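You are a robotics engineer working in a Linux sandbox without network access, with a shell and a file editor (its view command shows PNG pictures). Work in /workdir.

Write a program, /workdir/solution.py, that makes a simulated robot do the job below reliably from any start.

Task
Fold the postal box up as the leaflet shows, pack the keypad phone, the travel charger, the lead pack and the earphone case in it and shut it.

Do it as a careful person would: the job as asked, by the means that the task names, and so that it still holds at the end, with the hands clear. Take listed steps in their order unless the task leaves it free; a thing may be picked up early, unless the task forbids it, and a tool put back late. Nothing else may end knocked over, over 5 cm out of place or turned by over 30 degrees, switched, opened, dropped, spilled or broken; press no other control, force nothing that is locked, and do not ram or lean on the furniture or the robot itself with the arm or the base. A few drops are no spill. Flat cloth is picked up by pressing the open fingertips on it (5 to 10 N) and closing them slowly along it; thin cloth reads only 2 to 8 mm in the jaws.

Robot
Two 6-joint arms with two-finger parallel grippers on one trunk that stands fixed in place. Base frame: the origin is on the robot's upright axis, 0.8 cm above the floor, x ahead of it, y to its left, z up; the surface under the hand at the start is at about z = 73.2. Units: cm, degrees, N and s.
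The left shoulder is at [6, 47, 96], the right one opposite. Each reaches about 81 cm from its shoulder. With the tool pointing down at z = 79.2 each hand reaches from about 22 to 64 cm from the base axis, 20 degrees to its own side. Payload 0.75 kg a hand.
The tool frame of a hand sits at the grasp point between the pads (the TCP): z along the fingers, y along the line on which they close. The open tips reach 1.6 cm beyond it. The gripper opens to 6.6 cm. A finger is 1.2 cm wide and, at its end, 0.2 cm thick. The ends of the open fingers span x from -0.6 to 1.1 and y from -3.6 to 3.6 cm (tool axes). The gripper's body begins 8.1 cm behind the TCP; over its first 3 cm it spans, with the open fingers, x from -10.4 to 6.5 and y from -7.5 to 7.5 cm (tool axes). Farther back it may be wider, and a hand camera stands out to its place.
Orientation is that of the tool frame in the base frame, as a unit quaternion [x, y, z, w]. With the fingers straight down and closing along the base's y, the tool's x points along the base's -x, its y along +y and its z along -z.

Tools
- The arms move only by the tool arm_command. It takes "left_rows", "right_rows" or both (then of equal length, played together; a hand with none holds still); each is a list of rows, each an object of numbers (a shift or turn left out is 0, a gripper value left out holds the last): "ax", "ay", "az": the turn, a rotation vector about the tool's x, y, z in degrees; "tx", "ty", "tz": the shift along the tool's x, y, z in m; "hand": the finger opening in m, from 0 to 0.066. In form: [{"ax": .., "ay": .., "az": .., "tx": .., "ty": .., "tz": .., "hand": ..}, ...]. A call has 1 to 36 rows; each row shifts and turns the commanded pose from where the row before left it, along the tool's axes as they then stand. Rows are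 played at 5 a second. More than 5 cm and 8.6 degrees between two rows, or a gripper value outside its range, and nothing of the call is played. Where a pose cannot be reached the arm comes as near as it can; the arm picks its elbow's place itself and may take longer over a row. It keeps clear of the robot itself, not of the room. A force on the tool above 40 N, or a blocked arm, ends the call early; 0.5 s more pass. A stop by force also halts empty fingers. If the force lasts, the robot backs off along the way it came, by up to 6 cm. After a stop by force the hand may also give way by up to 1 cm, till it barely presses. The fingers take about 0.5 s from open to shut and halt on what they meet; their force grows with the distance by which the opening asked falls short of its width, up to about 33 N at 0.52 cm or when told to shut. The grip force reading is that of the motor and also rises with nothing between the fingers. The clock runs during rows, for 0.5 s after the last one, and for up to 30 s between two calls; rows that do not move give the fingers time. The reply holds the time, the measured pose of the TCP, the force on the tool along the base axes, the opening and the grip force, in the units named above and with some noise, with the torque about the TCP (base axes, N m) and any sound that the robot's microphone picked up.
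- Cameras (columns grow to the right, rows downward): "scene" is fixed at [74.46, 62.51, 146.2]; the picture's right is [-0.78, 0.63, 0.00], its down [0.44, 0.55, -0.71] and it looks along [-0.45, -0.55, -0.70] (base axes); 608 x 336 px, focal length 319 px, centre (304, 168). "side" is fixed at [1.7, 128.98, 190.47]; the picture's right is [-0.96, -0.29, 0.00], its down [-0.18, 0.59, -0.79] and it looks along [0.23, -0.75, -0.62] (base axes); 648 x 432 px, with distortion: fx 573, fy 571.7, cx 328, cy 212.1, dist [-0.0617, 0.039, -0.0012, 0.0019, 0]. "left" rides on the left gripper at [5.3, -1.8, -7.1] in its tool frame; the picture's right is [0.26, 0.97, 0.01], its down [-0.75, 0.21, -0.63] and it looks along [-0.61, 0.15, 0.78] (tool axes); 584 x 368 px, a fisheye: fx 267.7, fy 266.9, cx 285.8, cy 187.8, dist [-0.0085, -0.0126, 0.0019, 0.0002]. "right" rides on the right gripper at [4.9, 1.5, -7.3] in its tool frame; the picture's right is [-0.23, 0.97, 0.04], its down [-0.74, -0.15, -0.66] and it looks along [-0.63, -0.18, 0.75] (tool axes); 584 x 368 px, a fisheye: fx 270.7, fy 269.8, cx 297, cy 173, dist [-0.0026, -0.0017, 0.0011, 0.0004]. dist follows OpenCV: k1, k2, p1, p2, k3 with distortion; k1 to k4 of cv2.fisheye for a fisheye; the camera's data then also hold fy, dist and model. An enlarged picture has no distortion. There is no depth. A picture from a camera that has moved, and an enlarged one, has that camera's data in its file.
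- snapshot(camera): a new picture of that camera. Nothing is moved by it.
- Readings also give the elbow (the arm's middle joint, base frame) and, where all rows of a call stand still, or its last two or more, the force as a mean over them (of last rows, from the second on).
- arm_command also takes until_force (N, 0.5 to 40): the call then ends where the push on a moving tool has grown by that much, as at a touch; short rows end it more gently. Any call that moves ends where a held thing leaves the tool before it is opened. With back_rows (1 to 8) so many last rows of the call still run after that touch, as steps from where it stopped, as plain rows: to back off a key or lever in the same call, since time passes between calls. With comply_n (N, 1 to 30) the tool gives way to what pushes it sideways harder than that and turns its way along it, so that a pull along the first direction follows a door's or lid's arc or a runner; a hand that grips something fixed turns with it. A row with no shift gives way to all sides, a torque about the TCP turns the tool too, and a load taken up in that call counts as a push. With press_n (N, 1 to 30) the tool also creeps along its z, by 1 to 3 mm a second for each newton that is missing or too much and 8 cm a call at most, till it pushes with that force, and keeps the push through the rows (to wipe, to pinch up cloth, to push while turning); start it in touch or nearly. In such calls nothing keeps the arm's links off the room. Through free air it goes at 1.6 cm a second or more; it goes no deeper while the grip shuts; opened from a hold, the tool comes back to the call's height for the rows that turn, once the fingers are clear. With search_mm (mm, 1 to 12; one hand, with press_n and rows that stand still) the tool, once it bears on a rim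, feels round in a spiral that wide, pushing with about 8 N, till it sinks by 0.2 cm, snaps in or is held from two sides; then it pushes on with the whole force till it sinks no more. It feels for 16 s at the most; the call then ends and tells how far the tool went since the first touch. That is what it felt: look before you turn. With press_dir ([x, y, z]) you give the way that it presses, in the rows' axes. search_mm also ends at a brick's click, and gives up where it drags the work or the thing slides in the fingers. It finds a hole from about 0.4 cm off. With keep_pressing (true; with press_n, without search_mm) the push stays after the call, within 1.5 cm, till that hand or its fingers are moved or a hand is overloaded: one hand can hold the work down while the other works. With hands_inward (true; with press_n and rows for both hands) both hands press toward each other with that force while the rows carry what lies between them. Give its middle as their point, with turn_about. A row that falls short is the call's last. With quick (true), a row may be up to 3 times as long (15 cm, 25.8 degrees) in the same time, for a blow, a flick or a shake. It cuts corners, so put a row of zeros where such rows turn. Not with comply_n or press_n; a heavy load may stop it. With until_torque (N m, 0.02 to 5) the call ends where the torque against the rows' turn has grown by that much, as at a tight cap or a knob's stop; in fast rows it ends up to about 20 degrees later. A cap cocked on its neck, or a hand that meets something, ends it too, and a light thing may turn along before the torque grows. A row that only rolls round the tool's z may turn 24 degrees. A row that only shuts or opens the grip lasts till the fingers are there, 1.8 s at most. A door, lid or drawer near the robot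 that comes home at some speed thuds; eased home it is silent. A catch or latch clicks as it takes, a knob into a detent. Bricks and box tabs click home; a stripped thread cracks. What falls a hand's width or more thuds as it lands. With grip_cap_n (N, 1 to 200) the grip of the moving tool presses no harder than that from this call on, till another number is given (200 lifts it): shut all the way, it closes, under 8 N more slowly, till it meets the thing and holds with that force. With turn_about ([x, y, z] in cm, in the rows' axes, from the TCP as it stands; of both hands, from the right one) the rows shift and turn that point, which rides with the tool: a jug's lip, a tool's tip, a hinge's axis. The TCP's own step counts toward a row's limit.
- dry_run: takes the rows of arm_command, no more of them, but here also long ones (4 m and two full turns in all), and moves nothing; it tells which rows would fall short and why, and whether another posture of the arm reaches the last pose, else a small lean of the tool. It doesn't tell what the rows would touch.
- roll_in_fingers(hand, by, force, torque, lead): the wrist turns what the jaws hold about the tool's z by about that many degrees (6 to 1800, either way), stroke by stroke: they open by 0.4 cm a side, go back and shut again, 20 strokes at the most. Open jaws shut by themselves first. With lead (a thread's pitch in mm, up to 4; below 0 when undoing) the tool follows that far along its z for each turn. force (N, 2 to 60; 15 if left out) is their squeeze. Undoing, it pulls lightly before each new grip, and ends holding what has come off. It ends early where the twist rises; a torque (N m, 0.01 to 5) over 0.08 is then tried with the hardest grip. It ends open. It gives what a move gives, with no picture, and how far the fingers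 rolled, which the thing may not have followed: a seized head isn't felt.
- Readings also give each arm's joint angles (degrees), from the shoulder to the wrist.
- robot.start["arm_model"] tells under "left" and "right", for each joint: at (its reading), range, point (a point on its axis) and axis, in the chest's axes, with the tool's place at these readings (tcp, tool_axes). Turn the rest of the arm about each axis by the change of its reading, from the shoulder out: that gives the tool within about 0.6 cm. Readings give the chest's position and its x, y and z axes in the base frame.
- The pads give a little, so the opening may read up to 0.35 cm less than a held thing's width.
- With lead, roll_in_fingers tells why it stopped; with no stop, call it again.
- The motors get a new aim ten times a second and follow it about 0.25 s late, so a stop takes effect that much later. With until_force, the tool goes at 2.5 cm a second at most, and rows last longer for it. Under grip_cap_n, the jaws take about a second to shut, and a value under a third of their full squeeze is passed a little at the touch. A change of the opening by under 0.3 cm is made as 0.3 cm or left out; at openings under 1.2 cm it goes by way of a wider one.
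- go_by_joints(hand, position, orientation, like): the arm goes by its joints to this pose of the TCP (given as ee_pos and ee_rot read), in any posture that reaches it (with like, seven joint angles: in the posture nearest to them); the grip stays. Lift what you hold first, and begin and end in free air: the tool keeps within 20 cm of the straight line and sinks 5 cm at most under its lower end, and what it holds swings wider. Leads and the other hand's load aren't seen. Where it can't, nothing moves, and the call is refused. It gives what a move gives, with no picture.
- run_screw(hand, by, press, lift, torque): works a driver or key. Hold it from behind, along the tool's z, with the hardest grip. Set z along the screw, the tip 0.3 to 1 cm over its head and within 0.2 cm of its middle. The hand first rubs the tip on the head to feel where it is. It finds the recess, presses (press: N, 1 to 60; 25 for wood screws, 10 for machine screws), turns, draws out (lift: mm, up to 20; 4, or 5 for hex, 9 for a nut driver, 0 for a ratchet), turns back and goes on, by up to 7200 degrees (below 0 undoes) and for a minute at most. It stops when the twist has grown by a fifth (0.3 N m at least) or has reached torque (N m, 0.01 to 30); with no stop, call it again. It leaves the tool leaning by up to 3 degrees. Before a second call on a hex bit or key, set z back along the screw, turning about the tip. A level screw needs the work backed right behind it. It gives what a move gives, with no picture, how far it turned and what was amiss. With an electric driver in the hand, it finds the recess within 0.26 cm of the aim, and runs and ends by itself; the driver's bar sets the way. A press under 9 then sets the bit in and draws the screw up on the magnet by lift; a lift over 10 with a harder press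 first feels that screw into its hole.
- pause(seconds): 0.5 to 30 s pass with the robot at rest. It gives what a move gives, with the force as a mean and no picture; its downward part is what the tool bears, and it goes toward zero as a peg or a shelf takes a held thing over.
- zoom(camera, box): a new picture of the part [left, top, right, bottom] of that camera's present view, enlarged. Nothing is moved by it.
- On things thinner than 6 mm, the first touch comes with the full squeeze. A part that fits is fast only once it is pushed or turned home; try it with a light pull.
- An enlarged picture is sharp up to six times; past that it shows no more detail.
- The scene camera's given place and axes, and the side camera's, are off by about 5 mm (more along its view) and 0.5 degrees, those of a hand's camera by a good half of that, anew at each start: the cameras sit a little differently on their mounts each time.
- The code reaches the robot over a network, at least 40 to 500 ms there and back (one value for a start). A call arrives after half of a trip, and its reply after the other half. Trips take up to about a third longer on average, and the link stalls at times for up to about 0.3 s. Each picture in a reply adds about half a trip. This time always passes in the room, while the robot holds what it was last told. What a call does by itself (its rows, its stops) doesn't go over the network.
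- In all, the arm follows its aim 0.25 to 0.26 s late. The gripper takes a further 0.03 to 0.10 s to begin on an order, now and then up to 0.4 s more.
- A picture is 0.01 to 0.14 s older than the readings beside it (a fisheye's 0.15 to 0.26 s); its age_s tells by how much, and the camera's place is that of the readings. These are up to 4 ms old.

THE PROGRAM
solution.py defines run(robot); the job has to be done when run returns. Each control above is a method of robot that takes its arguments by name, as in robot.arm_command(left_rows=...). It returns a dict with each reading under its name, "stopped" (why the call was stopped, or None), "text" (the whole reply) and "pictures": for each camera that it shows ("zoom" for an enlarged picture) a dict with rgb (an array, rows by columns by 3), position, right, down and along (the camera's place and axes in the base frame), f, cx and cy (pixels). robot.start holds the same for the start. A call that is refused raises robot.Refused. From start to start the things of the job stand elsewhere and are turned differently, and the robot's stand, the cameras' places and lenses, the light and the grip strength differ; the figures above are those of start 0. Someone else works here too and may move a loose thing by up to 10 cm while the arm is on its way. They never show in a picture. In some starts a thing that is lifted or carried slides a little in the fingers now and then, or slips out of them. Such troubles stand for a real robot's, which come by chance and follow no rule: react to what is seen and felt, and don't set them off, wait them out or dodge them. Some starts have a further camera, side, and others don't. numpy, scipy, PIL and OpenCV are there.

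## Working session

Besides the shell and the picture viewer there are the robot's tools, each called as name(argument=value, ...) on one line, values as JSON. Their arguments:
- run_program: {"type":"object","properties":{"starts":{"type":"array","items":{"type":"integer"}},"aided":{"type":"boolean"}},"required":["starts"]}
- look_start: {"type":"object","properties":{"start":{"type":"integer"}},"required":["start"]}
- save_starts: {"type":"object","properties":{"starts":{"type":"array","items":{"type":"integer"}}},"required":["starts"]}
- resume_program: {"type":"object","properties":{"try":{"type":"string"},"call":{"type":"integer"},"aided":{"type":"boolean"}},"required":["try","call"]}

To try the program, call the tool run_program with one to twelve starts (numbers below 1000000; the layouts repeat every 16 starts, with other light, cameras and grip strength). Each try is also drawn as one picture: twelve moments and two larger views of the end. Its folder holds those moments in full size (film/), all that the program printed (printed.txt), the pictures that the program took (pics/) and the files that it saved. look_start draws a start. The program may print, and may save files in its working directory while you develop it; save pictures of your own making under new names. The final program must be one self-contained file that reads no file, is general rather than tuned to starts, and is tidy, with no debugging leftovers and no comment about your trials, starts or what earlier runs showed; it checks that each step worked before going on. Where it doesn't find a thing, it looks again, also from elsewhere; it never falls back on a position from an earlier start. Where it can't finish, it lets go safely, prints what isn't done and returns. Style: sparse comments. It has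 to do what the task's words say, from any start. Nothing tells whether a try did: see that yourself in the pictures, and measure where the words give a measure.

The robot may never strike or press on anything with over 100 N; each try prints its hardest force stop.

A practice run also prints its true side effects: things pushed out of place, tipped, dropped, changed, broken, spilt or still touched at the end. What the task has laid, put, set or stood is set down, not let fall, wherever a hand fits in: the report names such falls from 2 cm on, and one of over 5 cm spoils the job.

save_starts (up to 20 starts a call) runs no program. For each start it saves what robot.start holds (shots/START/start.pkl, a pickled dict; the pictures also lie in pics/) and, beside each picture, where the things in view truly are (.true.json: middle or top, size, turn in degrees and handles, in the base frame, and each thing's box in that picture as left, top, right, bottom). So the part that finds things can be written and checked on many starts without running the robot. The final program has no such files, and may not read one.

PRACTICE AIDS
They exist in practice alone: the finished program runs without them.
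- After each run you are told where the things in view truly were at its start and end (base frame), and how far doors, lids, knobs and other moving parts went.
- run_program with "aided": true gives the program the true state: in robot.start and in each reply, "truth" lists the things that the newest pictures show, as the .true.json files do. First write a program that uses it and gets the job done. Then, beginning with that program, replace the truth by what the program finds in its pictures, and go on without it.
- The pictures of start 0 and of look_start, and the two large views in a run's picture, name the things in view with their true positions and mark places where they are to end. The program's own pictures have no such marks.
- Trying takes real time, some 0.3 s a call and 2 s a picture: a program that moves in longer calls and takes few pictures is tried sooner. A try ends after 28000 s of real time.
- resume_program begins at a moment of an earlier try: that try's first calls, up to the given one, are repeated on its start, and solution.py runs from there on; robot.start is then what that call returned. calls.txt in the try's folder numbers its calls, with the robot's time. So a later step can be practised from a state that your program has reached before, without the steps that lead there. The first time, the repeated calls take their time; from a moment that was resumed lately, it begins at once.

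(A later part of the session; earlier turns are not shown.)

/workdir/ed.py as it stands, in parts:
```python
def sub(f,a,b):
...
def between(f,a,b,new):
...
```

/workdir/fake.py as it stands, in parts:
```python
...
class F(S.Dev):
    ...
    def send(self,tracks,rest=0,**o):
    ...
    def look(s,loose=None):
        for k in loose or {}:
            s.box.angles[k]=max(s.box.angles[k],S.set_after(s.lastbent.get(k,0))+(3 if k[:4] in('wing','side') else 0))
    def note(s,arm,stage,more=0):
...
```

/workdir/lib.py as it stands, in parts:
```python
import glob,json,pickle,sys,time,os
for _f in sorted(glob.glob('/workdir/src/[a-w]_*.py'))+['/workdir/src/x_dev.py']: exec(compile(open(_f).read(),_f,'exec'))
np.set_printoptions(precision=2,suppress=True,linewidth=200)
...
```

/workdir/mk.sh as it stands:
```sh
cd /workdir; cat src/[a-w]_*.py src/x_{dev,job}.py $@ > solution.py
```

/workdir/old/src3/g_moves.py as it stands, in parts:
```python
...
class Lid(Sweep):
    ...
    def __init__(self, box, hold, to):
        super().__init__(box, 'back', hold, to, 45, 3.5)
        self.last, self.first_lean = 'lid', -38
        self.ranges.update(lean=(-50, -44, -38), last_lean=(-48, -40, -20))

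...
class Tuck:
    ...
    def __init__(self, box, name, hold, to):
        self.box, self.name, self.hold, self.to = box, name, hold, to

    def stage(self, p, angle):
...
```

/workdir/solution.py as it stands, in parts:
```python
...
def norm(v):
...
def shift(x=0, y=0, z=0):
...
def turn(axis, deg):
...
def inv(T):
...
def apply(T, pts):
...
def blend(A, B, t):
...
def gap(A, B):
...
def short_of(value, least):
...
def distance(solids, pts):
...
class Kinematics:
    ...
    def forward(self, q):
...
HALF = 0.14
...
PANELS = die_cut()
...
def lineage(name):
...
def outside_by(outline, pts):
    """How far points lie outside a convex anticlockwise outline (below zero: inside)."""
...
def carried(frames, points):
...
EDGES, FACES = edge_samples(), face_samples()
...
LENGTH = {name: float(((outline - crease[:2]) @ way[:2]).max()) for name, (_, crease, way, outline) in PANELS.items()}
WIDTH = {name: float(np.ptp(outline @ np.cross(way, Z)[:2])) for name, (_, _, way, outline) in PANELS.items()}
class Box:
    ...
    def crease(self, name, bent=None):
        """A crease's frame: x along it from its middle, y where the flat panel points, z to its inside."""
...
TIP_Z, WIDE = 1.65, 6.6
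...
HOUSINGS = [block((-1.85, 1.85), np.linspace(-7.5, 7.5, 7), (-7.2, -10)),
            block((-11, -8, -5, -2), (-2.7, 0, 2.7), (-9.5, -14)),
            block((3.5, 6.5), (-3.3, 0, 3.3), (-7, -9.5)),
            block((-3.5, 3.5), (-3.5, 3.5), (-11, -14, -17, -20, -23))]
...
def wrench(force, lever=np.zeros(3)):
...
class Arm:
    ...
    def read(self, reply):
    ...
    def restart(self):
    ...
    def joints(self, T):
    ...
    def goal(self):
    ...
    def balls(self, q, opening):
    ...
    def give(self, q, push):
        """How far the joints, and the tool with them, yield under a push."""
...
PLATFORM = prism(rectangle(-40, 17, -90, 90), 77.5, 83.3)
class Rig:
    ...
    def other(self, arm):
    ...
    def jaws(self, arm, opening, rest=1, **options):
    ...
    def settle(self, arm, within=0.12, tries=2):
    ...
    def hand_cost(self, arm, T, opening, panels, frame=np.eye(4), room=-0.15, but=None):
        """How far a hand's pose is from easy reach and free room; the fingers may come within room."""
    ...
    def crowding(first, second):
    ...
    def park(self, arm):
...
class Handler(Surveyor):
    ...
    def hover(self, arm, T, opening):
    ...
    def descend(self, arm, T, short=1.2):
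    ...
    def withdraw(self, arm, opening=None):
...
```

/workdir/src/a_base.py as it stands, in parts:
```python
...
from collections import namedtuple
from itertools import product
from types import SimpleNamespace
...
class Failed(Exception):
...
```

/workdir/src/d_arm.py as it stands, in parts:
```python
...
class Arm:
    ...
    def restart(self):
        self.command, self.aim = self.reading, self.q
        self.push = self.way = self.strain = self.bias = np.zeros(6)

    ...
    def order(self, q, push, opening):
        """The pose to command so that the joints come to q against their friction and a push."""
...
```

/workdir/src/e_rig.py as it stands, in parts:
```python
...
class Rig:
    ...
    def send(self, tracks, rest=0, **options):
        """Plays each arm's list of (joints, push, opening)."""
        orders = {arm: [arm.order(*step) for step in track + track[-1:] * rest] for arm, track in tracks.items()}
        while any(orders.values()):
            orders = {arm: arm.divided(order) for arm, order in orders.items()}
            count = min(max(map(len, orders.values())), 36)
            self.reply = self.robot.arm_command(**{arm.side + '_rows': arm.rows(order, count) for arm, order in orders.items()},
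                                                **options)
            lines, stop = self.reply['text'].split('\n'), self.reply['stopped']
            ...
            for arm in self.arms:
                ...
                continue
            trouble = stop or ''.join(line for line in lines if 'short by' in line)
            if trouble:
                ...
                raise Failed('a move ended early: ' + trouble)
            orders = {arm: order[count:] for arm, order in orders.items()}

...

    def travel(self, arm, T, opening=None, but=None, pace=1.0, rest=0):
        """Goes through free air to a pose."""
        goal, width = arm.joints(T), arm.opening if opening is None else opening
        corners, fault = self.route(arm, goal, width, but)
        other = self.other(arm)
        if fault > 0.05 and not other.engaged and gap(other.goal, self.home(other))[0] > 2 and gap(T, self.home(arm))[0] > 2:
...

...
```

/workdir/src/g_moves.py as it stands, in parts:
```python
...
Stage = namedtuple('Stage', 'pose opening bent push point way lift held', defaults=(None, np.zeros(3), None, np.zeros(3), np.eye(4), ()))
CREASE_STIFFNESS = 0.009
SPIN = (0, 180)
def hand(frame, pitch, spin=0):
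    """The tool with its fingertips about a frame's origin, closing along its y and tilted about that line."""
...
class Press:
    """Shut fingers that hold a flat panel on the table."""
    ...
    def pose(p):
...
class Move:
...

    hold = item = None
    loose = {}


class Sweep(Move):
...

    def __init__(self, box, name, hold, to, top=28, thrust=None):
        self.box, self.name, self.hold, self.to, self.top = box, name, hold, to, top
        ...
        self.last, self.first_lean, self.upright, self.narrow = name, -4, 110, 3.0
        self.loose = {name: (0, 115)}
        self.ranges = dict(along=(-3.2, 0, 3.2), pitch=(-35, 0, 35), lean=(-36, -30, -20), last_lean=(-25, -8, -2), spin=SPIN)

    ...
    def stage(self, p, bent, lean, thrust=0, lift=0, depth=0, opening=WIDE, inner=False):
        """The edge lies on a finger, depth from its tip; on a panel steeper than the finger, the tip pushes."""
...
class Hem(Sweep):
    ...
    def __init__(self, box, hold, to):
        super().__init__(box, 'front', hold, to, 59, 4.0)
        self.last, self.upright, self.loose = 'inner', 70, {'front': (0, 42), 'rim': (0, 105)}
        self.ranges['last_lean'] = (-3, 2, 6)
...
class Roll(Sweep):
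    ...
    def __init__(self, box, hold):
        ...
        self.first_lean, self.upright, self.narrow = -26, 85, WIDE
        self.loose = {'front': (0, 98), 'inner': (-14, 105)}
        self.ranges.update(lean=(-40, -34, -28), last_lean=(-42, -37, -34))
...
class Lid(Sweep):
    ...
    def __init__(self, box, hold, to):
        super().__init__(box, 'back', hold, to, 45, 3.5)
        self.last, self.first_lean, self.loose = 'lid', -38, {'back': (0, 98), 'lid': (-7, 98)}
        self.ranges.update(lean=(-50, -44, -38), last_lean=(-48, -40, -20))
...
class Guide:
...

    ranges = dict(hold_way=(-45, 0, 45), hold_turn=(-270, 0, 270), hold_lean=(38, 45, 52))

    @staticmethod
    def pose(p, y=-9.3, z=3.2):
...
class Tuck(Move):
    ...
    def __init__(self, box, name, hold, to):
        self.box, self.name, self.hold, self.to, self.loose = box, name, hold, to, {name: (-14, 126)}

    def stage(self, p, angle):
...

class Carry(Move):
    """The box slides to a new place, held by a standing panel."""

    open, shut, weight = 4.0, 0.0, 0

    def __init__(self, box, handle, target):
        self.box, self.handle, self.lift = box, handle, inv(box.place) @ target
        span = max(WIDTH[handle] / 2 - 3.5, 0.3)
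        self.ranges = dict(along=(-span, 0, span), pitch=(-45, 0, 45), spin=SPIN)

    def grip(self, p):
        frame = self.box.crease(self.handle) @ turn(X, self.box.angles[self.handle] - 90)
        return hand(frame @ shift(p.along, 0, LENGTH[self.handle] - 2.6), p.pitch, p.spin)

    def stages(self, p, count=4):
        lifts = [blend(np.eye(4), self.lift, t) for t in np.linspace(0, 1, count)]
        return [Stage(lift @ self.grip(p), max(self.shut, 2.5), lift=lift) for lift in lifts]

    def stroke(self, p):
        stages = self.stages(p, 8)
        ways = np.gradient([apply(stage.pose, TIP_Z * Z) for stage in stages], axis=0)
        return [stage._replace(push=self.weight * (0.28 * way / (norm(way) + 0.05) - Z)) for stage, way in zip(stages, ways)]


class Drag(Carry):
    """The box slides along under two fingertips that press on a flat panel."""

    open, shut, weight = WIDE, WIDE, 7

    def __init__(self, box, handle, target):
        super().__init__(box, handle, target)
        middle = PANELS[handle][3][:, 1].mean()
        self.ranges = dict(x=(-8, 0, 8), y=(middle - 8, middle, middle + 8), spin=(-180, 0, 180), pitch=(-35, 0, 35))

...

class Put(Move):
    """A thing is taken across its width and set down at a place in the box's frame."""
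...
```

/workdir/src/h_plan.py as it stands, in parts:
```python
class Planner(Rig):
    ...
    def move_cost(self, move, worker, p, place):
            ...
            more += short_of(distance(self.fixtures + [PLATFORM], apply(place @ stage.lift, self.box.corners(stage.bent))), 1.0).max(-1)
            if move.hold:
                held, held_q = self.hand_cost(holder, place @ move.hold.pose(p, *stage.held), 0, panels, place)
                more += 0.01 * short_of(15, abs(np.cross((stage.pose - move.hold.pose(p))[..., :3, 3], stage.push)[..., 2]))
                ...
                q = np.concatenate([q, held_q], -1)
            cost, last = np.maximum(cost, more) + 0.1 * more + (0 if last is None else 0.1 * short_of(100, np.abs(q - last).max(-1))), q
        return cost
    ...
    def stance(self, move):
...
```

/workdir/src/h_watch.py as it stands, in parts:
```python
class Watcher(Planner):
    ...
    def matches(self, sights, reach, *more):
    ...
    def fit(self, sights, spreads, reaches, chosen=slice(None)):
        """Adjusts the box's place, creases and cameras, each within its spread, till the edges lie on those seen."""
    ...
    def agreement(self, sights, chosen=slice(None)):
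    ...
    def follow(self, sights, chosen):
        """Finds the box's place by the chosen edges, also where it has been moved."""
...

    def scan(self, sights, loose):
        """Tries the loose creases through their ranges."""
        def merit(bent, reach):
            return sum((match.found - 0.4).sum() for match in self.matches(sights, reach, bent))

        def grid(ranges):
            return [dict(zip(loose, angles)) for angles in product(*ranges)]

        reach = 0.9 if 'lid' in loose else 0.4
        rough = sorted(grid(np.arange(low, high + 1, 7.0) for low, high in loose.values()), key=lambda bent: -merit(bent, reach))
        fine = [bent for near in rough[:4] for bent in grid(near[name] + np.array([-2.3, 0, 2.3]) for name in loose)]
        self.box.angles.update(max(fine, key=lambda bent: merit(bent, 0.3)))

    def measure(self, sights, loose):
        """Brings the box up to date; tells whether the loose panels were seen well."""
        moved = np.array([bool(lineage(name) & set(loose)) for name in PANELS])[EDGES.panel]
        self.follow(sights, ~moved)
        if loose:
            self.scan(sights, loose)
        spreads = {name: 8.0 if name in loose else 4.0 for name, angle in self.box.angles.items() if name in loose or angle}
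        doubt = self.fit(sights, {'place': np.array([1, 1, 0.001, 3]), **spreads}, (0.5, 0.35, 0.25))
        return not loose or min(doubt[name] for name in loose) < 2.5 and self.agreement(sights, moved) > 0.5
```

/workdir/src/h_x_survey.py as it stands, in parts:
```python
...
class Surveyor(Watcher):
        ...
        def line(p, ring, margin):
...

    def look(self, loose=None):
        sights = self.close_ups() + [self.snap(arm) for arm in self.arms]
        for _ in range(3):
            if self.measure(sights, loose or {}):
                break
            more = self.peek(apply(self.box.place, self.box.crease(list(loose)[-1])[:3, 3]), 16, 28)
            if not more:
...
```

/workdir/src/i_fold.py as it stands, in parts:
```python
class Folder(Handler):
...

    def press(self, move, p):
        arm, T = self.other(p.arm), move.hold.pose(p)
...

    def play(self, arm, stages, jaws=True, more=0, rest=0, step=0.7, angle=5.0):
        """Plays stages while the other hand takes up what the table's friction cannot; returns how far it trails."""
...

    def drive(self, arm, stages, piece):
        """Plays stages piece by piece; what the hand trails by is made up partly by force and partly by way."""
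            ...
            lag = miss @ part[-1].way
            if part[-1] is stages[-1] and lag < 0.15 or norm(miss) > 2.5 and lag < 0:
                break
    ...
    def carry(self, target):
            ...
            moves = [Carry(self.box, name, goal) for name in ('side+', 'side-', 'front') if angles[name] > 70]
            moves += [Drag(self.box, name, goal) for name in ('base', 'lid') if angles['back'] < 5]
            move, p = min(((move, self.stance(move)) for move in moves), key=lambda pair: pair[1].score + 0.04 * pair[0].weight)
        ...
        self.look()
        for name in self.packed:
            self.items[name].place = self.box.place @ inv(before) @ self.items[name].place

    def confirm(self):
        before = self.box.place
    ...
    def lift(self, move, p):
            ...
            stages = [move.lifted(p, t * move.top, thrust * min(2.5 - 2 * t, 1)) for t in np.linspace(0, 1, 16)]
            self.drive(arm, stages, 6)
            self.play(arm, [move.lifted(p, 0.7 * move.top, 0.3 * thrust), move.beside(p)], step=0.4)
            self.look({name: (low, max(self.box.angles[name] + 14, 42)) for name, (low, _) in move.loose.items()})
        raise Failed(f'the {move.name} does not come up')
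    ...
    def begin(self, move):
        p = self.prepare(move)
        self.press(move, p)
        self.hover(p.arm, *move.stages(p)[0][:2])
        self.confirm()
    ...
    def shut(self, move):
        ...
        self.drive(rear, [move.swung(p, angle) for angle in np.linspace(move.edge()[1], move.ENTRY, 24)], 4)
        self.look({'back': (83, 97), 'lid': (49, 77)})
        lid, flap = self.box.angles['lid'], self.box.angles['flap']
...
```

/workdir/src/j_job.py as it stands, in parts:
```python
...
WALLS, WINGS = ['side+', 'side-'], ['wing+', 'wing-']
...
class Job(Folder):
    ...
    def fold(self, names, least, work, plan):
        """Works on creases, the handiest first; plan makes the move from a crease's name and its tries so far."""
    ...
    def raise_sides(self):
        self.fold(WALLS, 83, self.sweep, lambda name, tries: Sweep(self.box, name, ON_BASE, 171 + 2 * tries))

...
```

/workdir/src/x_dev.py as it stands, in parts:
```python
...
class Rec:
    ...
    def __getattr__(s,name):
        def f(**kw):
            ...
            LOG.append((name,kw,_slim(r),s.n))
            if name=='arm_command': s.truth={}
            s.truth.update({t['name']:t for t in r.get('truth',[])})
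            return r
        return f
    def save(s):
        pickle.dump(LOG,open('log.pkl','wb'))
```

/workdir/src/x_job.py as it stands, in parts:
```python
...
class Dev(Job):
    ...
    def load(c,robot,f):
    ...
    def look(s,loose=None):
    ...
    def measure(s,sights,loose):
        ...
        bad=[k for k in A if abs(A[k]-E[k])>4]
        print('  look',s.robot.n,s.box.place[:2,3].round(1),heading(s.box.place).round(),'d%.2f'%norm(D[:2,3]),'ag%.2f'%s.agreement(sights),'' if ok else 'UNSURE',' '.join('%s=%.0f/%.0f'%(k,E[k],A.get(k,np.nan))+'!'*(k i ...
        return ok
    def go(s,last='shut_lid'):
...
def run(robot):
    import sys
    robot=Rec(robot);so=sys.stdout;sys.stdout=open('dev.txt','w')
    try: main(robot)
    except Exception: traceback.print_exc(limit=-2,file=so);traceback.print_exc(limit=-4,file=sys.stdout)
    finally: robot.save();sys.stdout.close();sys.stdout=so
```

```bash
cd /workdir; python - <<'EOF'
import pickle
L=pickle.load(open('runs/070_start6/log.pkl','rb'))
print([r['text'] for n,k,r,i in L if i==152][0][:900])
EOF
python lg.py 070_start28 101 102 q;  grep '^    \.' runs/070_start6/dev.txt | head -26; echo; grep '^    \.' runs/070_start17/dev.txt | head -14; python fsum.py /tmp/f1.txt | sed 's/"Shut.*//' | tail -9| cut -c1-300
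```

```text
clock: 258.7
left_ee_pos: [48.78, 7.31, 82.8]
left_ee_rot: [0.736, 0.667, -0.103, 0.044]
left_force: [1.6, -1.4, -6.1]
left_moment: [-0.14, -0.04, -0.12]
left_grip_width: 0.0
left_finger_force: 26.1
left_joint angles: [38.6, 54.3, 0.0, 48.0, 13.0, 75.0, -60.2]
left_elbow: [27.81, 29.6, 108.67]
right_ee_pos: [33.27, 6.41, 76.63]
right_ee_rot: [0.989, -0.049, 0.124, -0.066]
right_force: [3.6, 1.5, 19.9]
right_moment: [0.03, -0.14, 0.07]
right_grip_width: 0.0
right_finger_force: 25.5
right_joint angles: [66.5, 56.0, 0.0, 57.7, -13.0, 54.7, -101.5]
right_elbow: [17.32, -21.21, 107.89]
right hand out of reach, approached as far as the arm can: row 4 (row 4: the arm would meet the robot's body; short by 0.3 cm and 0.0 degrees)
right joints allow a turn about the tool's z of: [270.0, -70.0]
chest position: [0.01, -0.0, 96.03]
chest axes: [[1.0, 0.0, 0.0001], [0.0, 1.0, -0.0001], [-0.0001, 0.000
101 R2 [43.1, -23.4, 75.4] F[1, 1, 9] w6.6 q[32, 36, 0, 99, 0, 43, -152] box ([42.2, -2.1, 73.6], -176.0)
102 R8 [43.8, -24.2, 75.4] F[-11, -1, 11] w6.6 q[31, 36, 0, 99, 0, 43, -141] box ([43.4, -2.8, 73.6], -176.0)
    . 80   e [-0.   0.3 -0. ] w 6.61 m0.0  box [ 0.1 -0.   0. ] 0 0 
    . 81 side+ 9/3  e [-0.   0.2 -0.4] w 6.61 m0.0  box [ 0.  -0.1  0. ] 0 0 
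    . 82 side+ 21/12  e [-0.7  0.7 -0.6] w 6.61 m1.2  box [-0.7  0.   0. ] 2 0 
    . 83 side+ 28/20  e [-0.7  0.7 -0.5] w 6.6 m1.9  box [-0.7 -0.1  0. ] 2 0 
    . 84 side+ 28/22  e [-0.7  0.7 -0.4] w 6.6 m2.2  box [-0.7 -0.1  0. ] 2 0 
    . 85   e [-0.3  0.2  0.2] w 6.6 m0.0  box [-0.8 -0.1  0. ] 2 0 
    . 94   e [-0.3  0.8 -0.3] w 6.61 m0.0  box [0.1 0.  0. ] 0 0 
    . 95 side+ 9/10  e [-0.5  0.7 -0.2] w 6.61 m0.0  box [-0.3 -0.1  0. ] 0 0 
    . 96 side+ 21/22  e [-0.5  0.7 -0.2] w 6.61 m0.5  box [-0.3 -0.1  0. ] 0 0 
    . 97 side+ 28/31  e [-0.7  0.7 -0.1] w 6.6 m0.7  box [-0.3 -0.1  0. ] 0 0 
    . 98   e [-0.  -0.1  0.4] w 6.6 m0.0  box [-0.3 -0.1  0. ] 0 0 
    . 107 side+ 22/14  e [ 0.3 -0.  -0.4] w 6.6 m0.0  box [ 0.1 -0.   0. ] 0 0 
    . 108 side+ 42/30  e [ 0.7 -0.  -0.6] w 6.6 m0.9  box [ 0.1 -0.   0. ] 0 0 
    . 109 side+ 62/61  e [ 0.2 -0.1  0.3] w 6.6 m2.2  box [-0. -0.  0.] 0 0 
    . 110 side+ 82/89  e [-0.5 -0.   0.7] w 6.6 m2.2  box [-0. -0.  0.] 0 0 
    . 111 side+ 101/107  e [-0.6  0.   0.8] w 5.58 m1.5  box [-0. -0.  0.] 0 0 
    . 112 side+ 121/124  e [-0.8  0.2  0.7] w 3.84 m1.0  box [-0. -0.  0.] 0 0 
    . 113 side+ 141/136  e [-0.6  0.3  0.9] w 3.04 m0.6  box [-0. -0.  0.] 0 0 
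    . 114 side+ 161/145  e [-0.5  0.3  1.2] w 3.07 m1.2  box [-0. -0.  0.] 0 0 
    . 115 side+ 171/152  e [-0.7  0.3  1.3] w 3.04 m3.9  box [-0. -0.  0.] 0 0 
    . 116 side+ 171/160  e [-0.9  0.3  0.8] w 2.99 m7.5  box [-0. -0.  0.] 0 0 
    . 117 side+ 171/160  e [-0.9  0.3  0.8] w 2.98 m9.5  box [-0. -0.  0.] 0 0 
    . 118 side+ 79/88  e [ 0.2 -0.  -0.1] w 6.59 m0.0  box [-0. -0.  0.] 0 0 
    . 140   e [-0.5  0.3 -0.1] w 0.18 m0.0  box [ 5.3 -2.9  0. ] 11 0 
    . 200   e [ 0.1 -0.1  0.1] w 6.6 m0.0  box [0.1 0.1 0. ] -1 0 
    . 201 side- 9/10  e [0.  0.1 0.2] w 6.6 m0.0  box [0.1 0.2 0. ] -1 0 

    . 107   e [-0.3  0.4 -0. ] w 6.6 m0.0  box [-0.3 -0.3  0. ] 0 0 
    . 108 side+ 9/7  e [-0.2  0.3 -0.1] w 6.6 m0.0  box [-0.3 -0.3  0. ] 0 0 
    . 109 side+ 21/17  e [-0.6  0.6 -0.2] w 6.6 m0.4  box [-0.7 -0.2  0. ] 1 0 
    . 110 side+ 28/2  e [-2.8  1.6  0.7] w 6.6 m0.2  box [-0.7 -0.2  0. ] 1 0 
    . 111   e [-0.1  0.   0.2] w 6.6 m0.0  box [-0.7 -0.2  0. ] 1 0 
    . 120   e [-0.3  0.5 -0.1] w 6.6 m0.0  box [-0.1 -0.1  0. ] -1 0 
    . 121 side+ 9/9  e [-0.5  0.5 -0.2] w 6.6 m0.0  box [-0.4 -0.1  0. ] 0 0 
    . 122 side+ 21/23  e [-1.   0.9 -0. ] w 6.6 m0.5  box [-0.7 -0.1  0. ] 1 0 
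    . 123 side+ 28/27  e [-0.9  0.9 -0.4] w 6.6 m-0.3  box [-0.7 -0.1  0. ] 1 0 
    . 124   e [ 0.1 -0.1  0.2] w 6.6 m0.0  box [-0.7 -0.1  0. ] 1 0 
    . 132 side+ 19/13  e [ 0.2  0.2 -0.5] w 6.6 m0.0  box [-0.1 -0.   0. ] 0 0 
    . 133 side+ 38/27  e [ 0.6  0.2 -0.8] w 6.6 m1.3  box [-0.1 -0.   0. ] 0 0 
    . 134 side+ 58/63  e [-0.3  0.   0.3] w 6.6 m3.0  box [-0.2 -0.   0. ] 0 0 
    . 135 side+ 78/84  e [-0.5  0.1  0.3] w 6.6 m2.2  box [-0.2 -0.   0. ] 0 0 
END 0 shut_lid cpu 84 calls 442 rows 3988 {'place': 7, 'transfer': 6} ['Sweep side+ 171:0.5']
END 1 shut_lid cpu 74 calls 384 rows 3566 {'place': 4, 'transfer': 4} ['Put earphone case:0.7', 
END 2 shut_lid cpu 94 calls 436 rows 4072 {'place': 8, 'transfer': 5} ['Tuck front ear- 163(aside):0.5', 
END 3 shut_lid cpu 65 calls 398 rows 3670 {'place': 3, 'transfer': 5} ["Put keypad phoneansfer', 'transfer', 'move'] 6.0 [0. 7. 0. 0. 0. 0.]", 
END 4 shut_lid cpu 97 calls 445 rows 4010 {'place': 8, 'transfer': 6} ['Sweep side+ 171:1.1', 
END 5 shut_lid cpu 78 calls 430 rows 4074 {'place': 5, 'transfer': 6} ['Put travel charger:0.5', 
END 6 shut_lid cpu 71 calls 405 rows 3792 {'place': 5, 'transfer': 4} [
```

```bash
cd /workdir; cat > /tmp/e.py <<'EOF'
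from ed import *
between('h_watch.py',"    def scan(",None,'''    def scan(self, sights, loose):
        """Tries the loose creases through their ranges."""
        def bent(angles):
            return {name: angle for group, angle in zip(loose, angles) for name in group.names}

        def merit(angles, reach):
            return sum((match.found - 0.4).sum() for match in self.matches(sights, reach, bent(angles)))

        reach = 0.9 if 'lid' in loose[-1].names else 0.4
        rough = sorted(product(*(np.arange(group.low, group.high + 1, 7.0) for group in loose)), key=lambda angles: -merit(angles, reach))
        fine = [np.add(near, step) for near in rough[:4] for step in product((-2.3, 0, 2.3), repeat=len(loose))]
        self.box.angles.update(bent(max(fine, key=lambda angles: merit(angles, 0.3))))

    def measure(self, sights, loose):
        """Brings the box up to date; tells whether the loose panels were seen well."""
        names = {name for group in loose for name in group.names}
        moved = np.array([bool(lineage(name) & names) for name in PANELS])[EDGES.panel]
        self.follow(sights, ~moved)
        if loose:
            self.scan(sights, loose)
        spreads = {name: 8.0 if name in names else 4.0 for name, angle in self.box.angles.items() if name in names or angle}
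        doubt = self.fit(sights, {'place': np.array([1, 1, 0.001, 3]), **spreads}, (0.5, 0.35, 0.25))
        return not loose or doubt[loose[0].names[0]] < 2.5 and self.agreement(sights, moved) > 0.5
''')
sub('h_x_survey.py',"def look(self, loose=None):","def look(self, loose=()):")
sub('h_x_survey.py',"self.measure(sights, loose or {})","self.measure(sights, loose)")
sub('h_x_survey.py',"self.box.crease(list(loose)[-1])","self.box.crease(loose[0].names[0])")
sub('g_moves.py',"CREASE_STIFFNESS =","Loose = namedtuple('Loose', 'names low high')\nCREASE_STIFFNESS =")
sub('g_moves.py',"    loose = {}\n","    loose = ()\n")
sub('g_moves.py',"        self.loose = {name: (0, 115)}\n","""        ears = [ear for ear in PANELS if PANELS[ear][0] == name and box.angles[ear] < 20]
        self.loose = [Loose([name], 0, 112)] + [Loose(ears, -49, 0)] * bool(ears)
""")
sub('g_moves.py',"self.last, self.upright, self.loose = 'inner', 70, {'front': (0, 42), 'rim': (0, 105)}","self.last, self.upright = 'inner', 70\n        self.loose = [Loose(['front'], 0, 42), Loose(['rim'], 0, 105)]")
sub('g_moves.py',"{'front': (0, 98), 'inner': (-14, 105)}","[Loose(['front'], 0, 98), Loose(['inner'], -14, 105)]")
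sub('g_moves.py',"self.last, self.first_lean, self.loose = 'lid', -38, {'back': (0, 98), 'lid': (-7, 98)}","self.last, self.first_lean = 'lid', -38\n        self.loose = [Loose(['back'], 0, 98), Loose(['lid'], -7, 98)]")
sub('g_moves.py',"self.box, self.name, self.hold, self.to, self.loose = box, name, hold, to, {name: (-14, 126)}","self.box, self.name, self.hold, self.to = box, name, hold, to\n        self.loose = [Loose([name], -49, 119)]")
sub('g_moves.py',"to, top=28,","to, top=31,")
sub('i_fold.py',"self.look({name: (low, max(self.box.angles[name] + 14, 42)) for name, (low, _) in move.loose.items()})","self.look([group._replace(low=0, high=min(group.high, self.box.angles[group.names[0]] + 42)) for group in move.loose])")
sub('i_fold.py',"{'back': (83, 97), 'lid': (49, 77)}","[Loose(['back'], 83, 97), Loose(['lid'], 49, 77)]")
sub('j_job.py',"self.fold(WALLS, 83,","self.fold(WALLS, 79,")
sub('x_job.py',"[*loose,*bad]","[*(n for g in loose for n in g.names),*bad]")
between('g_moves.py',"class Carry(Move):","class Put(",'''class Carry(Move):
    """The box slides to a new place, held by a standing panel."""

    opening = 2.5

    def __init__(self, box, handle, target):
        self.box, self.handle, self.lift = box, handle, inv(box.place) @ target
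        span = WIDTH[handle] / 2 - 3.5
        self.ranges = dict(along=(-span, 0, span), pitch=(-45, 0, 45), spin=SPIN)

    def grip(self, p):
        frame = self.box.crease(self.handle) @ turn(X, self.box.angles[self.handle] - 90)
        return hand(frame @ shift(p.along, 0, LENGTH[self.handle] - 2.6), p.pitch, p.spin)

    def stages(self, p, count=4):
        lifts = [blend(np.eye(4), self.lift, t) for t in np.linspace(0, 1, count)]
        return [Stage(lift @ self.grip(p), self.opening, lift=lift) for lift in lifts]


class Drag(Carry):
    """The flat blank slides along under the fingertips of both hands."""

    opening, hold = 0, Press((-9, 0, 9), (-8, -3, 6), 7)

    def __init__(self, box, target):
        super().__init__(box, 'lid', target)
        self.ranges = dict(x=(-9, 0, 9), y=(16, 22, 28), spin=(-270, 0, 270), lean=(-35, 0, 35), pitch=(-40, 0, 40))

    def grip(self, p):
        return hand(shift(p.x, p.y, HALF) @ turn(Z, p.spin) @ turn(X, p.lean), p.pitch)


''')
between('h_plan.py',"            if move.hold:\n","            cost, last =",'''            if stage.point is not None:
                tip = carried(place, stage.point)
                more += short_of(-outside_by(self.top, tip), 1.5) * (tip[..., 2] < self.table + 0.3)
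            if move.hold:
                T = stage.lift @ move.hold.pose(p, *stage.held)
                held, held_q = self.hand_cost(holder, place @ T, 0, panels, place)
                sunk = holder.kin.forward(held_q + holder.give(held_q, wrench(-0.8 * move.hold.force * Z))[0])
                more += held + short_of(distance([PLATFORM], apply(sunk, np.vstack(HOUSINGS))), 2.5).max(-1)
                more += 0.01 * short_of(15, abs(np.cross((stage.pose - T)[..., :3, 3], stage.push)[..., 2]))
                more += 0.5 * self.crowding(balls, holder.balls(held_q, 0))
                q = np.concatenate([q, held_q], -1)
''')
sub('g_moves.py',"hold_lean=(38, 45, 52))\n","hold_lean=(38, 45, 52))\n    force = 3\n")
between('i_fold.py',"            moves += [Drag(","        for name in self.packed:",'''            moves += [Drag(self.box, goal)] * (angles['back'] < 5)
            move, p = min(((move, self.stance(move)) for move in moves), key=lambda pair: pair[1].score + 0.3 * bool(pair[0].hold))
            if p.fault < 1 / share:
                break
        before = self.box.place
        (self.drag if move.hold else self.pull)(move, p)
        self.box.place = goal
        for arm in self.arms:
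            self.withdraw(arm)
        self.look()
''')
sub('i_fold.py',"    def confirm(self):",'''    def pull(self, move, p):
        self.hover(p.arm, move.grip(p), 4.0)
        self.confirm()
        self.descend(p.arm, move.grip(p), 3.5)
        self.jaws(p.arm, 0)
        self.play(p.arm, move.stages(p, 8), False, step=1.2, angle=3)
        self.settle(p.arm, 0.3)
        self.jaws(p.arm, 4.0)

    def drag(self, move, p):
        spots, tracks = {p.arm: move.grip(p), self.other(p.arm): move.hold.pose(p)}, {}
        far, wide = gap(np.eye(4), move.lift)
        lifts = np.array([stage.lift for stage in move.stages(p, int(far + wide / 2) + 3)])
        for arm, T in spots.items():
            self.press(arm, T, move.hold.force)
            poses = self.box.place @ lifts @ T
            ways = np.gradient(poses[:, :3, 3], axis=0)
            pushes = wrench(move.hold.force * (0.25 * ways / (norm(ways)[:, None] + 0.05) - Z))
            tracks[arm] = [(q, push, None) for q, push in zip(arm.joints(poses), pushes)]
        self.confirm()
        self.send(tracks)

    def confirm(self):''')
between('i_fold.py',"    def press(","    def play(",'''    def press(self, arm, T, force):
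        self.hover(arm, T, 0)
        self.descend(arm, T)
        self.move(arm, arm.goal, wrench(-force * Z, TIP_Z * arm.goal[:3, 2]))

''')
sub('i_fold.py',"        self.press(move, p)\n","        self.press(self.other(p.arm), move.hold.pose(p), move.hold.force)\n")
sub('i_fold.py',"def drive(self, arm, stages, piece):","def drive(self, arm, stages, piece, stuck=4.0):")
sub('i_fold.py',"or norm(miss) > 2.5 and lag < 0:","or norm(miss) > 2.5 and lag < 0 or lag > stuck:")
sub('i_fold.py',"self.drive(arm, stages, 6)","self.drive(arm, stages, 6, 0.06 * move.top)")
s=open('fake.py').read().replace("for k in loose or {}:","for k in [n for g in loose or () for n in g.names]:").replace("s.lastbent.get(k,0))+(3 if k[:4] in('wing','side') else 0))","s.lastbent.get(k,0))+(3 if k[:4] in('wing','side') else 0),63*(loose[0].low==83))");open('fake.py','w').write(s)
EOF
python -c "exec(open('/tmp/e.py').read())"
cat > /tmp/m.py <<'EOF'
def main(robot):
    J=Dev(robot);a=J.arms[1]
    def rep(t): print(t,(a.pose-a.goal)[:3,3].round(2),gap(a.pose,a.goal)[1].round(1),J.reply['stopped'],J.reply['clock'])
    J.park(a);rep('park')
    robot.arm_command(right_rows=[dict(tx=.02,ty=.01)])
    J.move(a,shift(z=3)@a.goal);rep('offset')
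    J.reply=robot.go_by_joints(hand='right',position=list(map(float,a.command[:3,3])),orientation=list(map(float,Rotation.from_matrix(a.command[:3,:3]).as_quat())));a.read(J.reply);rep('joints')
    J.move(a,shift(z=-3)@a.goal);rep('after');J.move(a,shift(x=3,y=3)@a.goal);rep('after')
    robot.arm_command(right_rows=[dict(tx=.02,ty=.01)])
    J.reply=robot.arm_command(right_rows=[dict(tz=-.003)]*3,until_force=.5);a.read(J.reply);rep('force');a.restart()
    J.move(a,shift(z=-3)@a.goal);rep('after');J.move(a,shift(x=3,y=3)@a.goal);rep('after')
EOF
bash mk.sh /tmp/m.py; sed -i "s/sys.stdout=open('dev.txt','w')/pass/; s/sys.stdout.close();//" solution.py; python fsum.py /tmp/f1.txt | sed 's/"Shut.*//' | tail -9| cut -c1-300
```

```text
END 0 shut_lid cpu 84 calls 442 rows 3988 {'place': 7, 'transfer': 6} ['Sweep side+ 171:0.5']
END 1 shut_lid cpu 74 calls 384 rows 3566 {'place': 4, 'transfer': 4} ['Put earphone case:0.7', 
END 2 shut_lid cpu 94 calls 436 rows 4072 {'place': 8, 'transfer': 5} ['Tuck front ear- 163(aside):0.5', 
END 3 shut_lid cpu 65 calls 398 rows 3670 {'place': 3, 'transfer': 5} ["Put keypad phoneansfer', 'transfer', 'move'] 6.0 [0. 7. 0. 0. 0. 0.]", 
END 4 shut_lid cpu 97 calls 445 rows 4010 {'place': 8, 'transfer': 6} ['Sweep side+ 171:1.1', 
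END 5 shut_lid cpu 78 calls 430 rows 4074 {'place': 5, 'transfer': 6} ['Put travel charger:0.5', 
END 6 shut_lid cpu 71 calls 405 rows 3792 {'place': 5, 'transfer': 4} [
```

run_program(starts=[6])

```text
start 6: the program ran to its end; ended at 13 s after 10 calls; force stops 0; side effects: none; picture: runs/071_start6/film.png
truly, at the start (base frame, cm): postal box middle [42.6, 4.8, 75.0], turned -170.0 degrees; keypad phone middle [28.9, 32.0, 75.7], turned 128.0 degrees; postal box inside top [42.6, 4.6, 75.1], turned -170.0 degrees; travel charger middle [50.0, 32.9, 75.8], turned 174.0 degrees; lead pack middle [46.4, -41.3, 75.8], turned -123.0 degrees; earphone case middle [38.7, -36.0, 75.8], turned -59.0 degrees; postal box right front ear middle [27.2, 13.6, 75.0], turned to -0.0 degrees (shut 90.0, open 0.0); postal box right lid wing middle [33.9, -19.1, 75.0], turned to 0.0 degrees (shut 90.0, open 0.0); postal box right side middle [29.1, 2.5, 75.0], turned to 0.0 degrees (shut 90.0, open 0.0); postal box right back ear middle [31.0, -8.4, 75.0], turned to 0.0 degrees (shut 90.0, open 0.0); postal box front wall middle [40.7, 15.7, 75.0], turned to -0.0 degrees (shut 90.0, open 0.0); postal box wall top middle [40.2, 18.5, 75.0], turned to -0.0 degrees (shut 90.0, open 0.0); postal box lid middle [46.2, -16.6, 75.0], turned to 0.0 degrees (shut 90.0, open 0.0); postal box inner wall middle [39.7, 21.2, 75.0], turned to -0.0 degrees (shut 90.0, open 0.0); postal box back wall middle [44.4, -6.2, 75.0], turned to -0.0 degrees (shut 90.0, open 0.0); postal box lid flap middle [48.0, -26.6, 75.0], turned to 0.0 degrees (shut 90.0, open 0.0)
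truly, at the end (base frame, cm): postal box middle [42.6, 4.8, 75.0], turned -170.0 degrees; keypad phone middle [28.9, 32.0, 75.7], turned 128.0 degrees; postal box inside top [42.6, 4.6, 75.1], turned -170.0 degrees; travel charger middle [50.0, 32.9, 75.8], turned 174.0 degrees; lead pack middle [46.4, -41.3, 75.8], turned -123.0 degrees; earphone case middle [38.7, -36.0, 75.8], turned -59.0 degrees; postal box right lid wing middle [33.9, -19.1, 75.0], turned to 0.0 degrees (shut 90.0, open 0.0); postal box lid flap middle [48.0, -26.6, 75.0], turned to 0.0 degrees (shut 90.0, open 0.0); postal box lid middle [46.2, -16.6, 75.0], turned to 0.0 degrees (shut 90.0, open 0.0); postal box right back ear middle [31.0, -8.4, 75.0], turned to 0.0 degrees (shut 90.0, open 0.0); postal box back wall middle [44.4, -6.2, 75.0], turned to -0.0 degrees (shut 90.0, open 0.0); postal box right front ear middle [27.2, 13.6, 75.0], turned to -0.0 degrees (shut 90.0, open 0.0); postal box right side middle [29.1, 2.5, 75.0], turned to 0.0 degrees (shut 90.0, open 0.0); postal box left lid wing middle [58.7, -14.8, 75.0], turned to 0.0 degrees (shut 90.0, open 0.0); postal box front wall middle [40.7, 15.7, 75.0], turned to -0.0 degrees (shut 90.0, open 0.0); postal box wall top middle [40.2, 18.5, 75.0], turned to -0.0 degrees (shut 90.0, open 0.0)
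truly, parts that move: postal box right front ear turns from 90 (shut) to 0 (open) degrees: -0 at the start, -0 to -0 on the way, -0 at the end; postal box right lid wing turns from 90 (shut) to 0 (open) degrees: 0 at the start, 0 to 0 on the way, 0 at the end; postal box right side turns from 90 (shut) to 0 (open) degrees: 0 at the start, 0 to 0 on the way, 0 at the end; postal box right back ear turns from 90 (shut) to 0 (open) degrees: 0 at the start, 0 to 0 on the way, 0 at the end; postal box front wall turns from 90 (shut) to 0 (open) degrees: -0 at the start, -0 to -0 on the way, -0 at the end; postal box wall top turns from 90 (shut) to 0 (open) degrees: -0 at the start, -0 to -0 on the way, -0 at the end; postal box lid turns from 90 (shut) to 0 (open) degrees: 0 at the start, 0 to 0 on the way, 0 at the end; postal box inner wall turns from 90 (shut) to 0 (open) degrees: -0 at the start, -0 to -0 on the way, -0 at the end
park [0.   0.16 0.18] 0.6 None 2.3
offset [-2.34 -0.24 -0.13] 0.5 None 4.5
joints [-0.47 -0.09 -0.11] 0.2 None 5.5
after [-0.23 -0.2  -0.39] 1.1 None 6.8
after [-0.39 -0.22 -0.78] 1.5 None 8.1
force [-2.2  -0.18 -0.7 ] 1.6 stopped in row 2 (right hand): the force on the tool changed by as much as was asked; the commanded pose now lies on the row's line, as far along as the tool got 10.1
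after [-0.13 -0.02 -0.04] 0.2 None 11.4
after [-0.37  0.03 -0.25] 0.4 None 12.7
```

```bash
cd /workdir; cat > /tmp/e.py <<'EOF'
from ed import *
between('e_rig.py',"            trouble = stop or","            orders = {arm: order[count:]",'''            for arm in self.arms:
                arm.adrift |= any('short by' in line and line.startswith(arm.side) for line in lines)
                if stop:
                    arm.restart()
            if stop:
                raise Failed(stop)
''')
sub('d_arm.py',"self.command, self.aim = self.reading, self.q","self.command, self.aim, self.adrift = self.reading, self.q, False")
sub('e_rig.py',"    def travel(",'''    def realign(self, arm):
        """After a row that fell short, the commanded pose is known again only when it has been set anew."""
        arm.adrift = False
        with suppress(self.robot.Refused):
            arm.read(self.robot.go_by_joints(hand=arm.side, position=arm.reading[:3, 3].tolist(),
                                             orientation=Rotation.from_matrix(arm.reading[:3, :3]).as_quat().tolist()))
            arm.restart()

    def travel(''')
sub('e_rig.py',"""to a pose.\"\"\"
""","""to a pose.\"\"\"
        if arm.adrift:
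            self.realign(arm)
""")
sub('a_base.py',"from itertools","from contextlib import suppress\nfrom itertools")
sub('x_dev.py',"            if name=='arm_command': s.truth={}\n","""            if name=='arm_command':
                s.truth={}
                for l in r['text'].split('\\n'):
                    if 'short by' in l or 'thud' in l or 'crack' in l: print('  TEXT',s.n,l[:10],l[-90:])
""")
EOF
python -c "exec(open('/tmp/e.py').read())"; ps aux | grep fake | head -3; tail -5 /tmp/f1.txt | cut -c1-200; pkill -f fake.py
cat > /tmp/m.py <<'EOF'
def main(robot):
    Dev(robot).go()
EOF
bash mk.sh /tmp/m.py; export OMP_NUM_THREADS=1; (timeout 400 python fake.py 7 8 9 > /tmp/f1.txt 2>&1 &); timeout 400 python fake.py 12 14 15 > /tmp/f2.txt 2>&1; python fsum.py /tmp/f1.txt /tmp/f2.txt | cut -c1-500
```

```text
agent     8082  0.0  0.0   4320  2600 ?        S    18:34   0:00 grep fake
===== 8
DONE survey 2 t=0 
CK 2 Sweep side+ 171 t=0
 plan along=-0.4 pitch=8.4 lean=-26.8 last_lean=-11.1 spin=180.0 hx=-5.5 hy=-0.2 hturn=93.0 hlean=0.2 hpitch=28.8 fault=0.0 score=0.2 left
CK 29 Sweep side- 171 t=0
END 7 pack cpu 103 calls 419 rows 3858 {'place': 14, 'transfer': 6} ['Roll front 89:0.5', 'trying again: the hands find no room', 'trying again: the hands find no room', 'trying again: the hands find no room', 'trying again: the hands find no room', 'trying again: the hands find no room', 'trying again: the hands find no room', 'Traceback (most recent call last):', 'File "/workdir/fake.py", line 39, in <module>', 'try: J.go()', '~~~~^^', 'File "/workdir/solution.py", line 1949, in go', "getattr(
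END 8 shut_lid cpu 98 calls 446 rows 4184 {'place': 8, 'transfer': 5} []
END 12 shut_lid cpu 92 calls 449 rows 3958 {'place': 7, 'transfer': 6} ['Sweep wing- 172:0.5']
END 14 shut_lid cpu 83 calls 420 rows 3898 {'place': 6, 'transfer': 5} []
END 15 shut_lid cpu 79 calls 405 rows 3822 {'place': 5, 'transfer': 4} []
```

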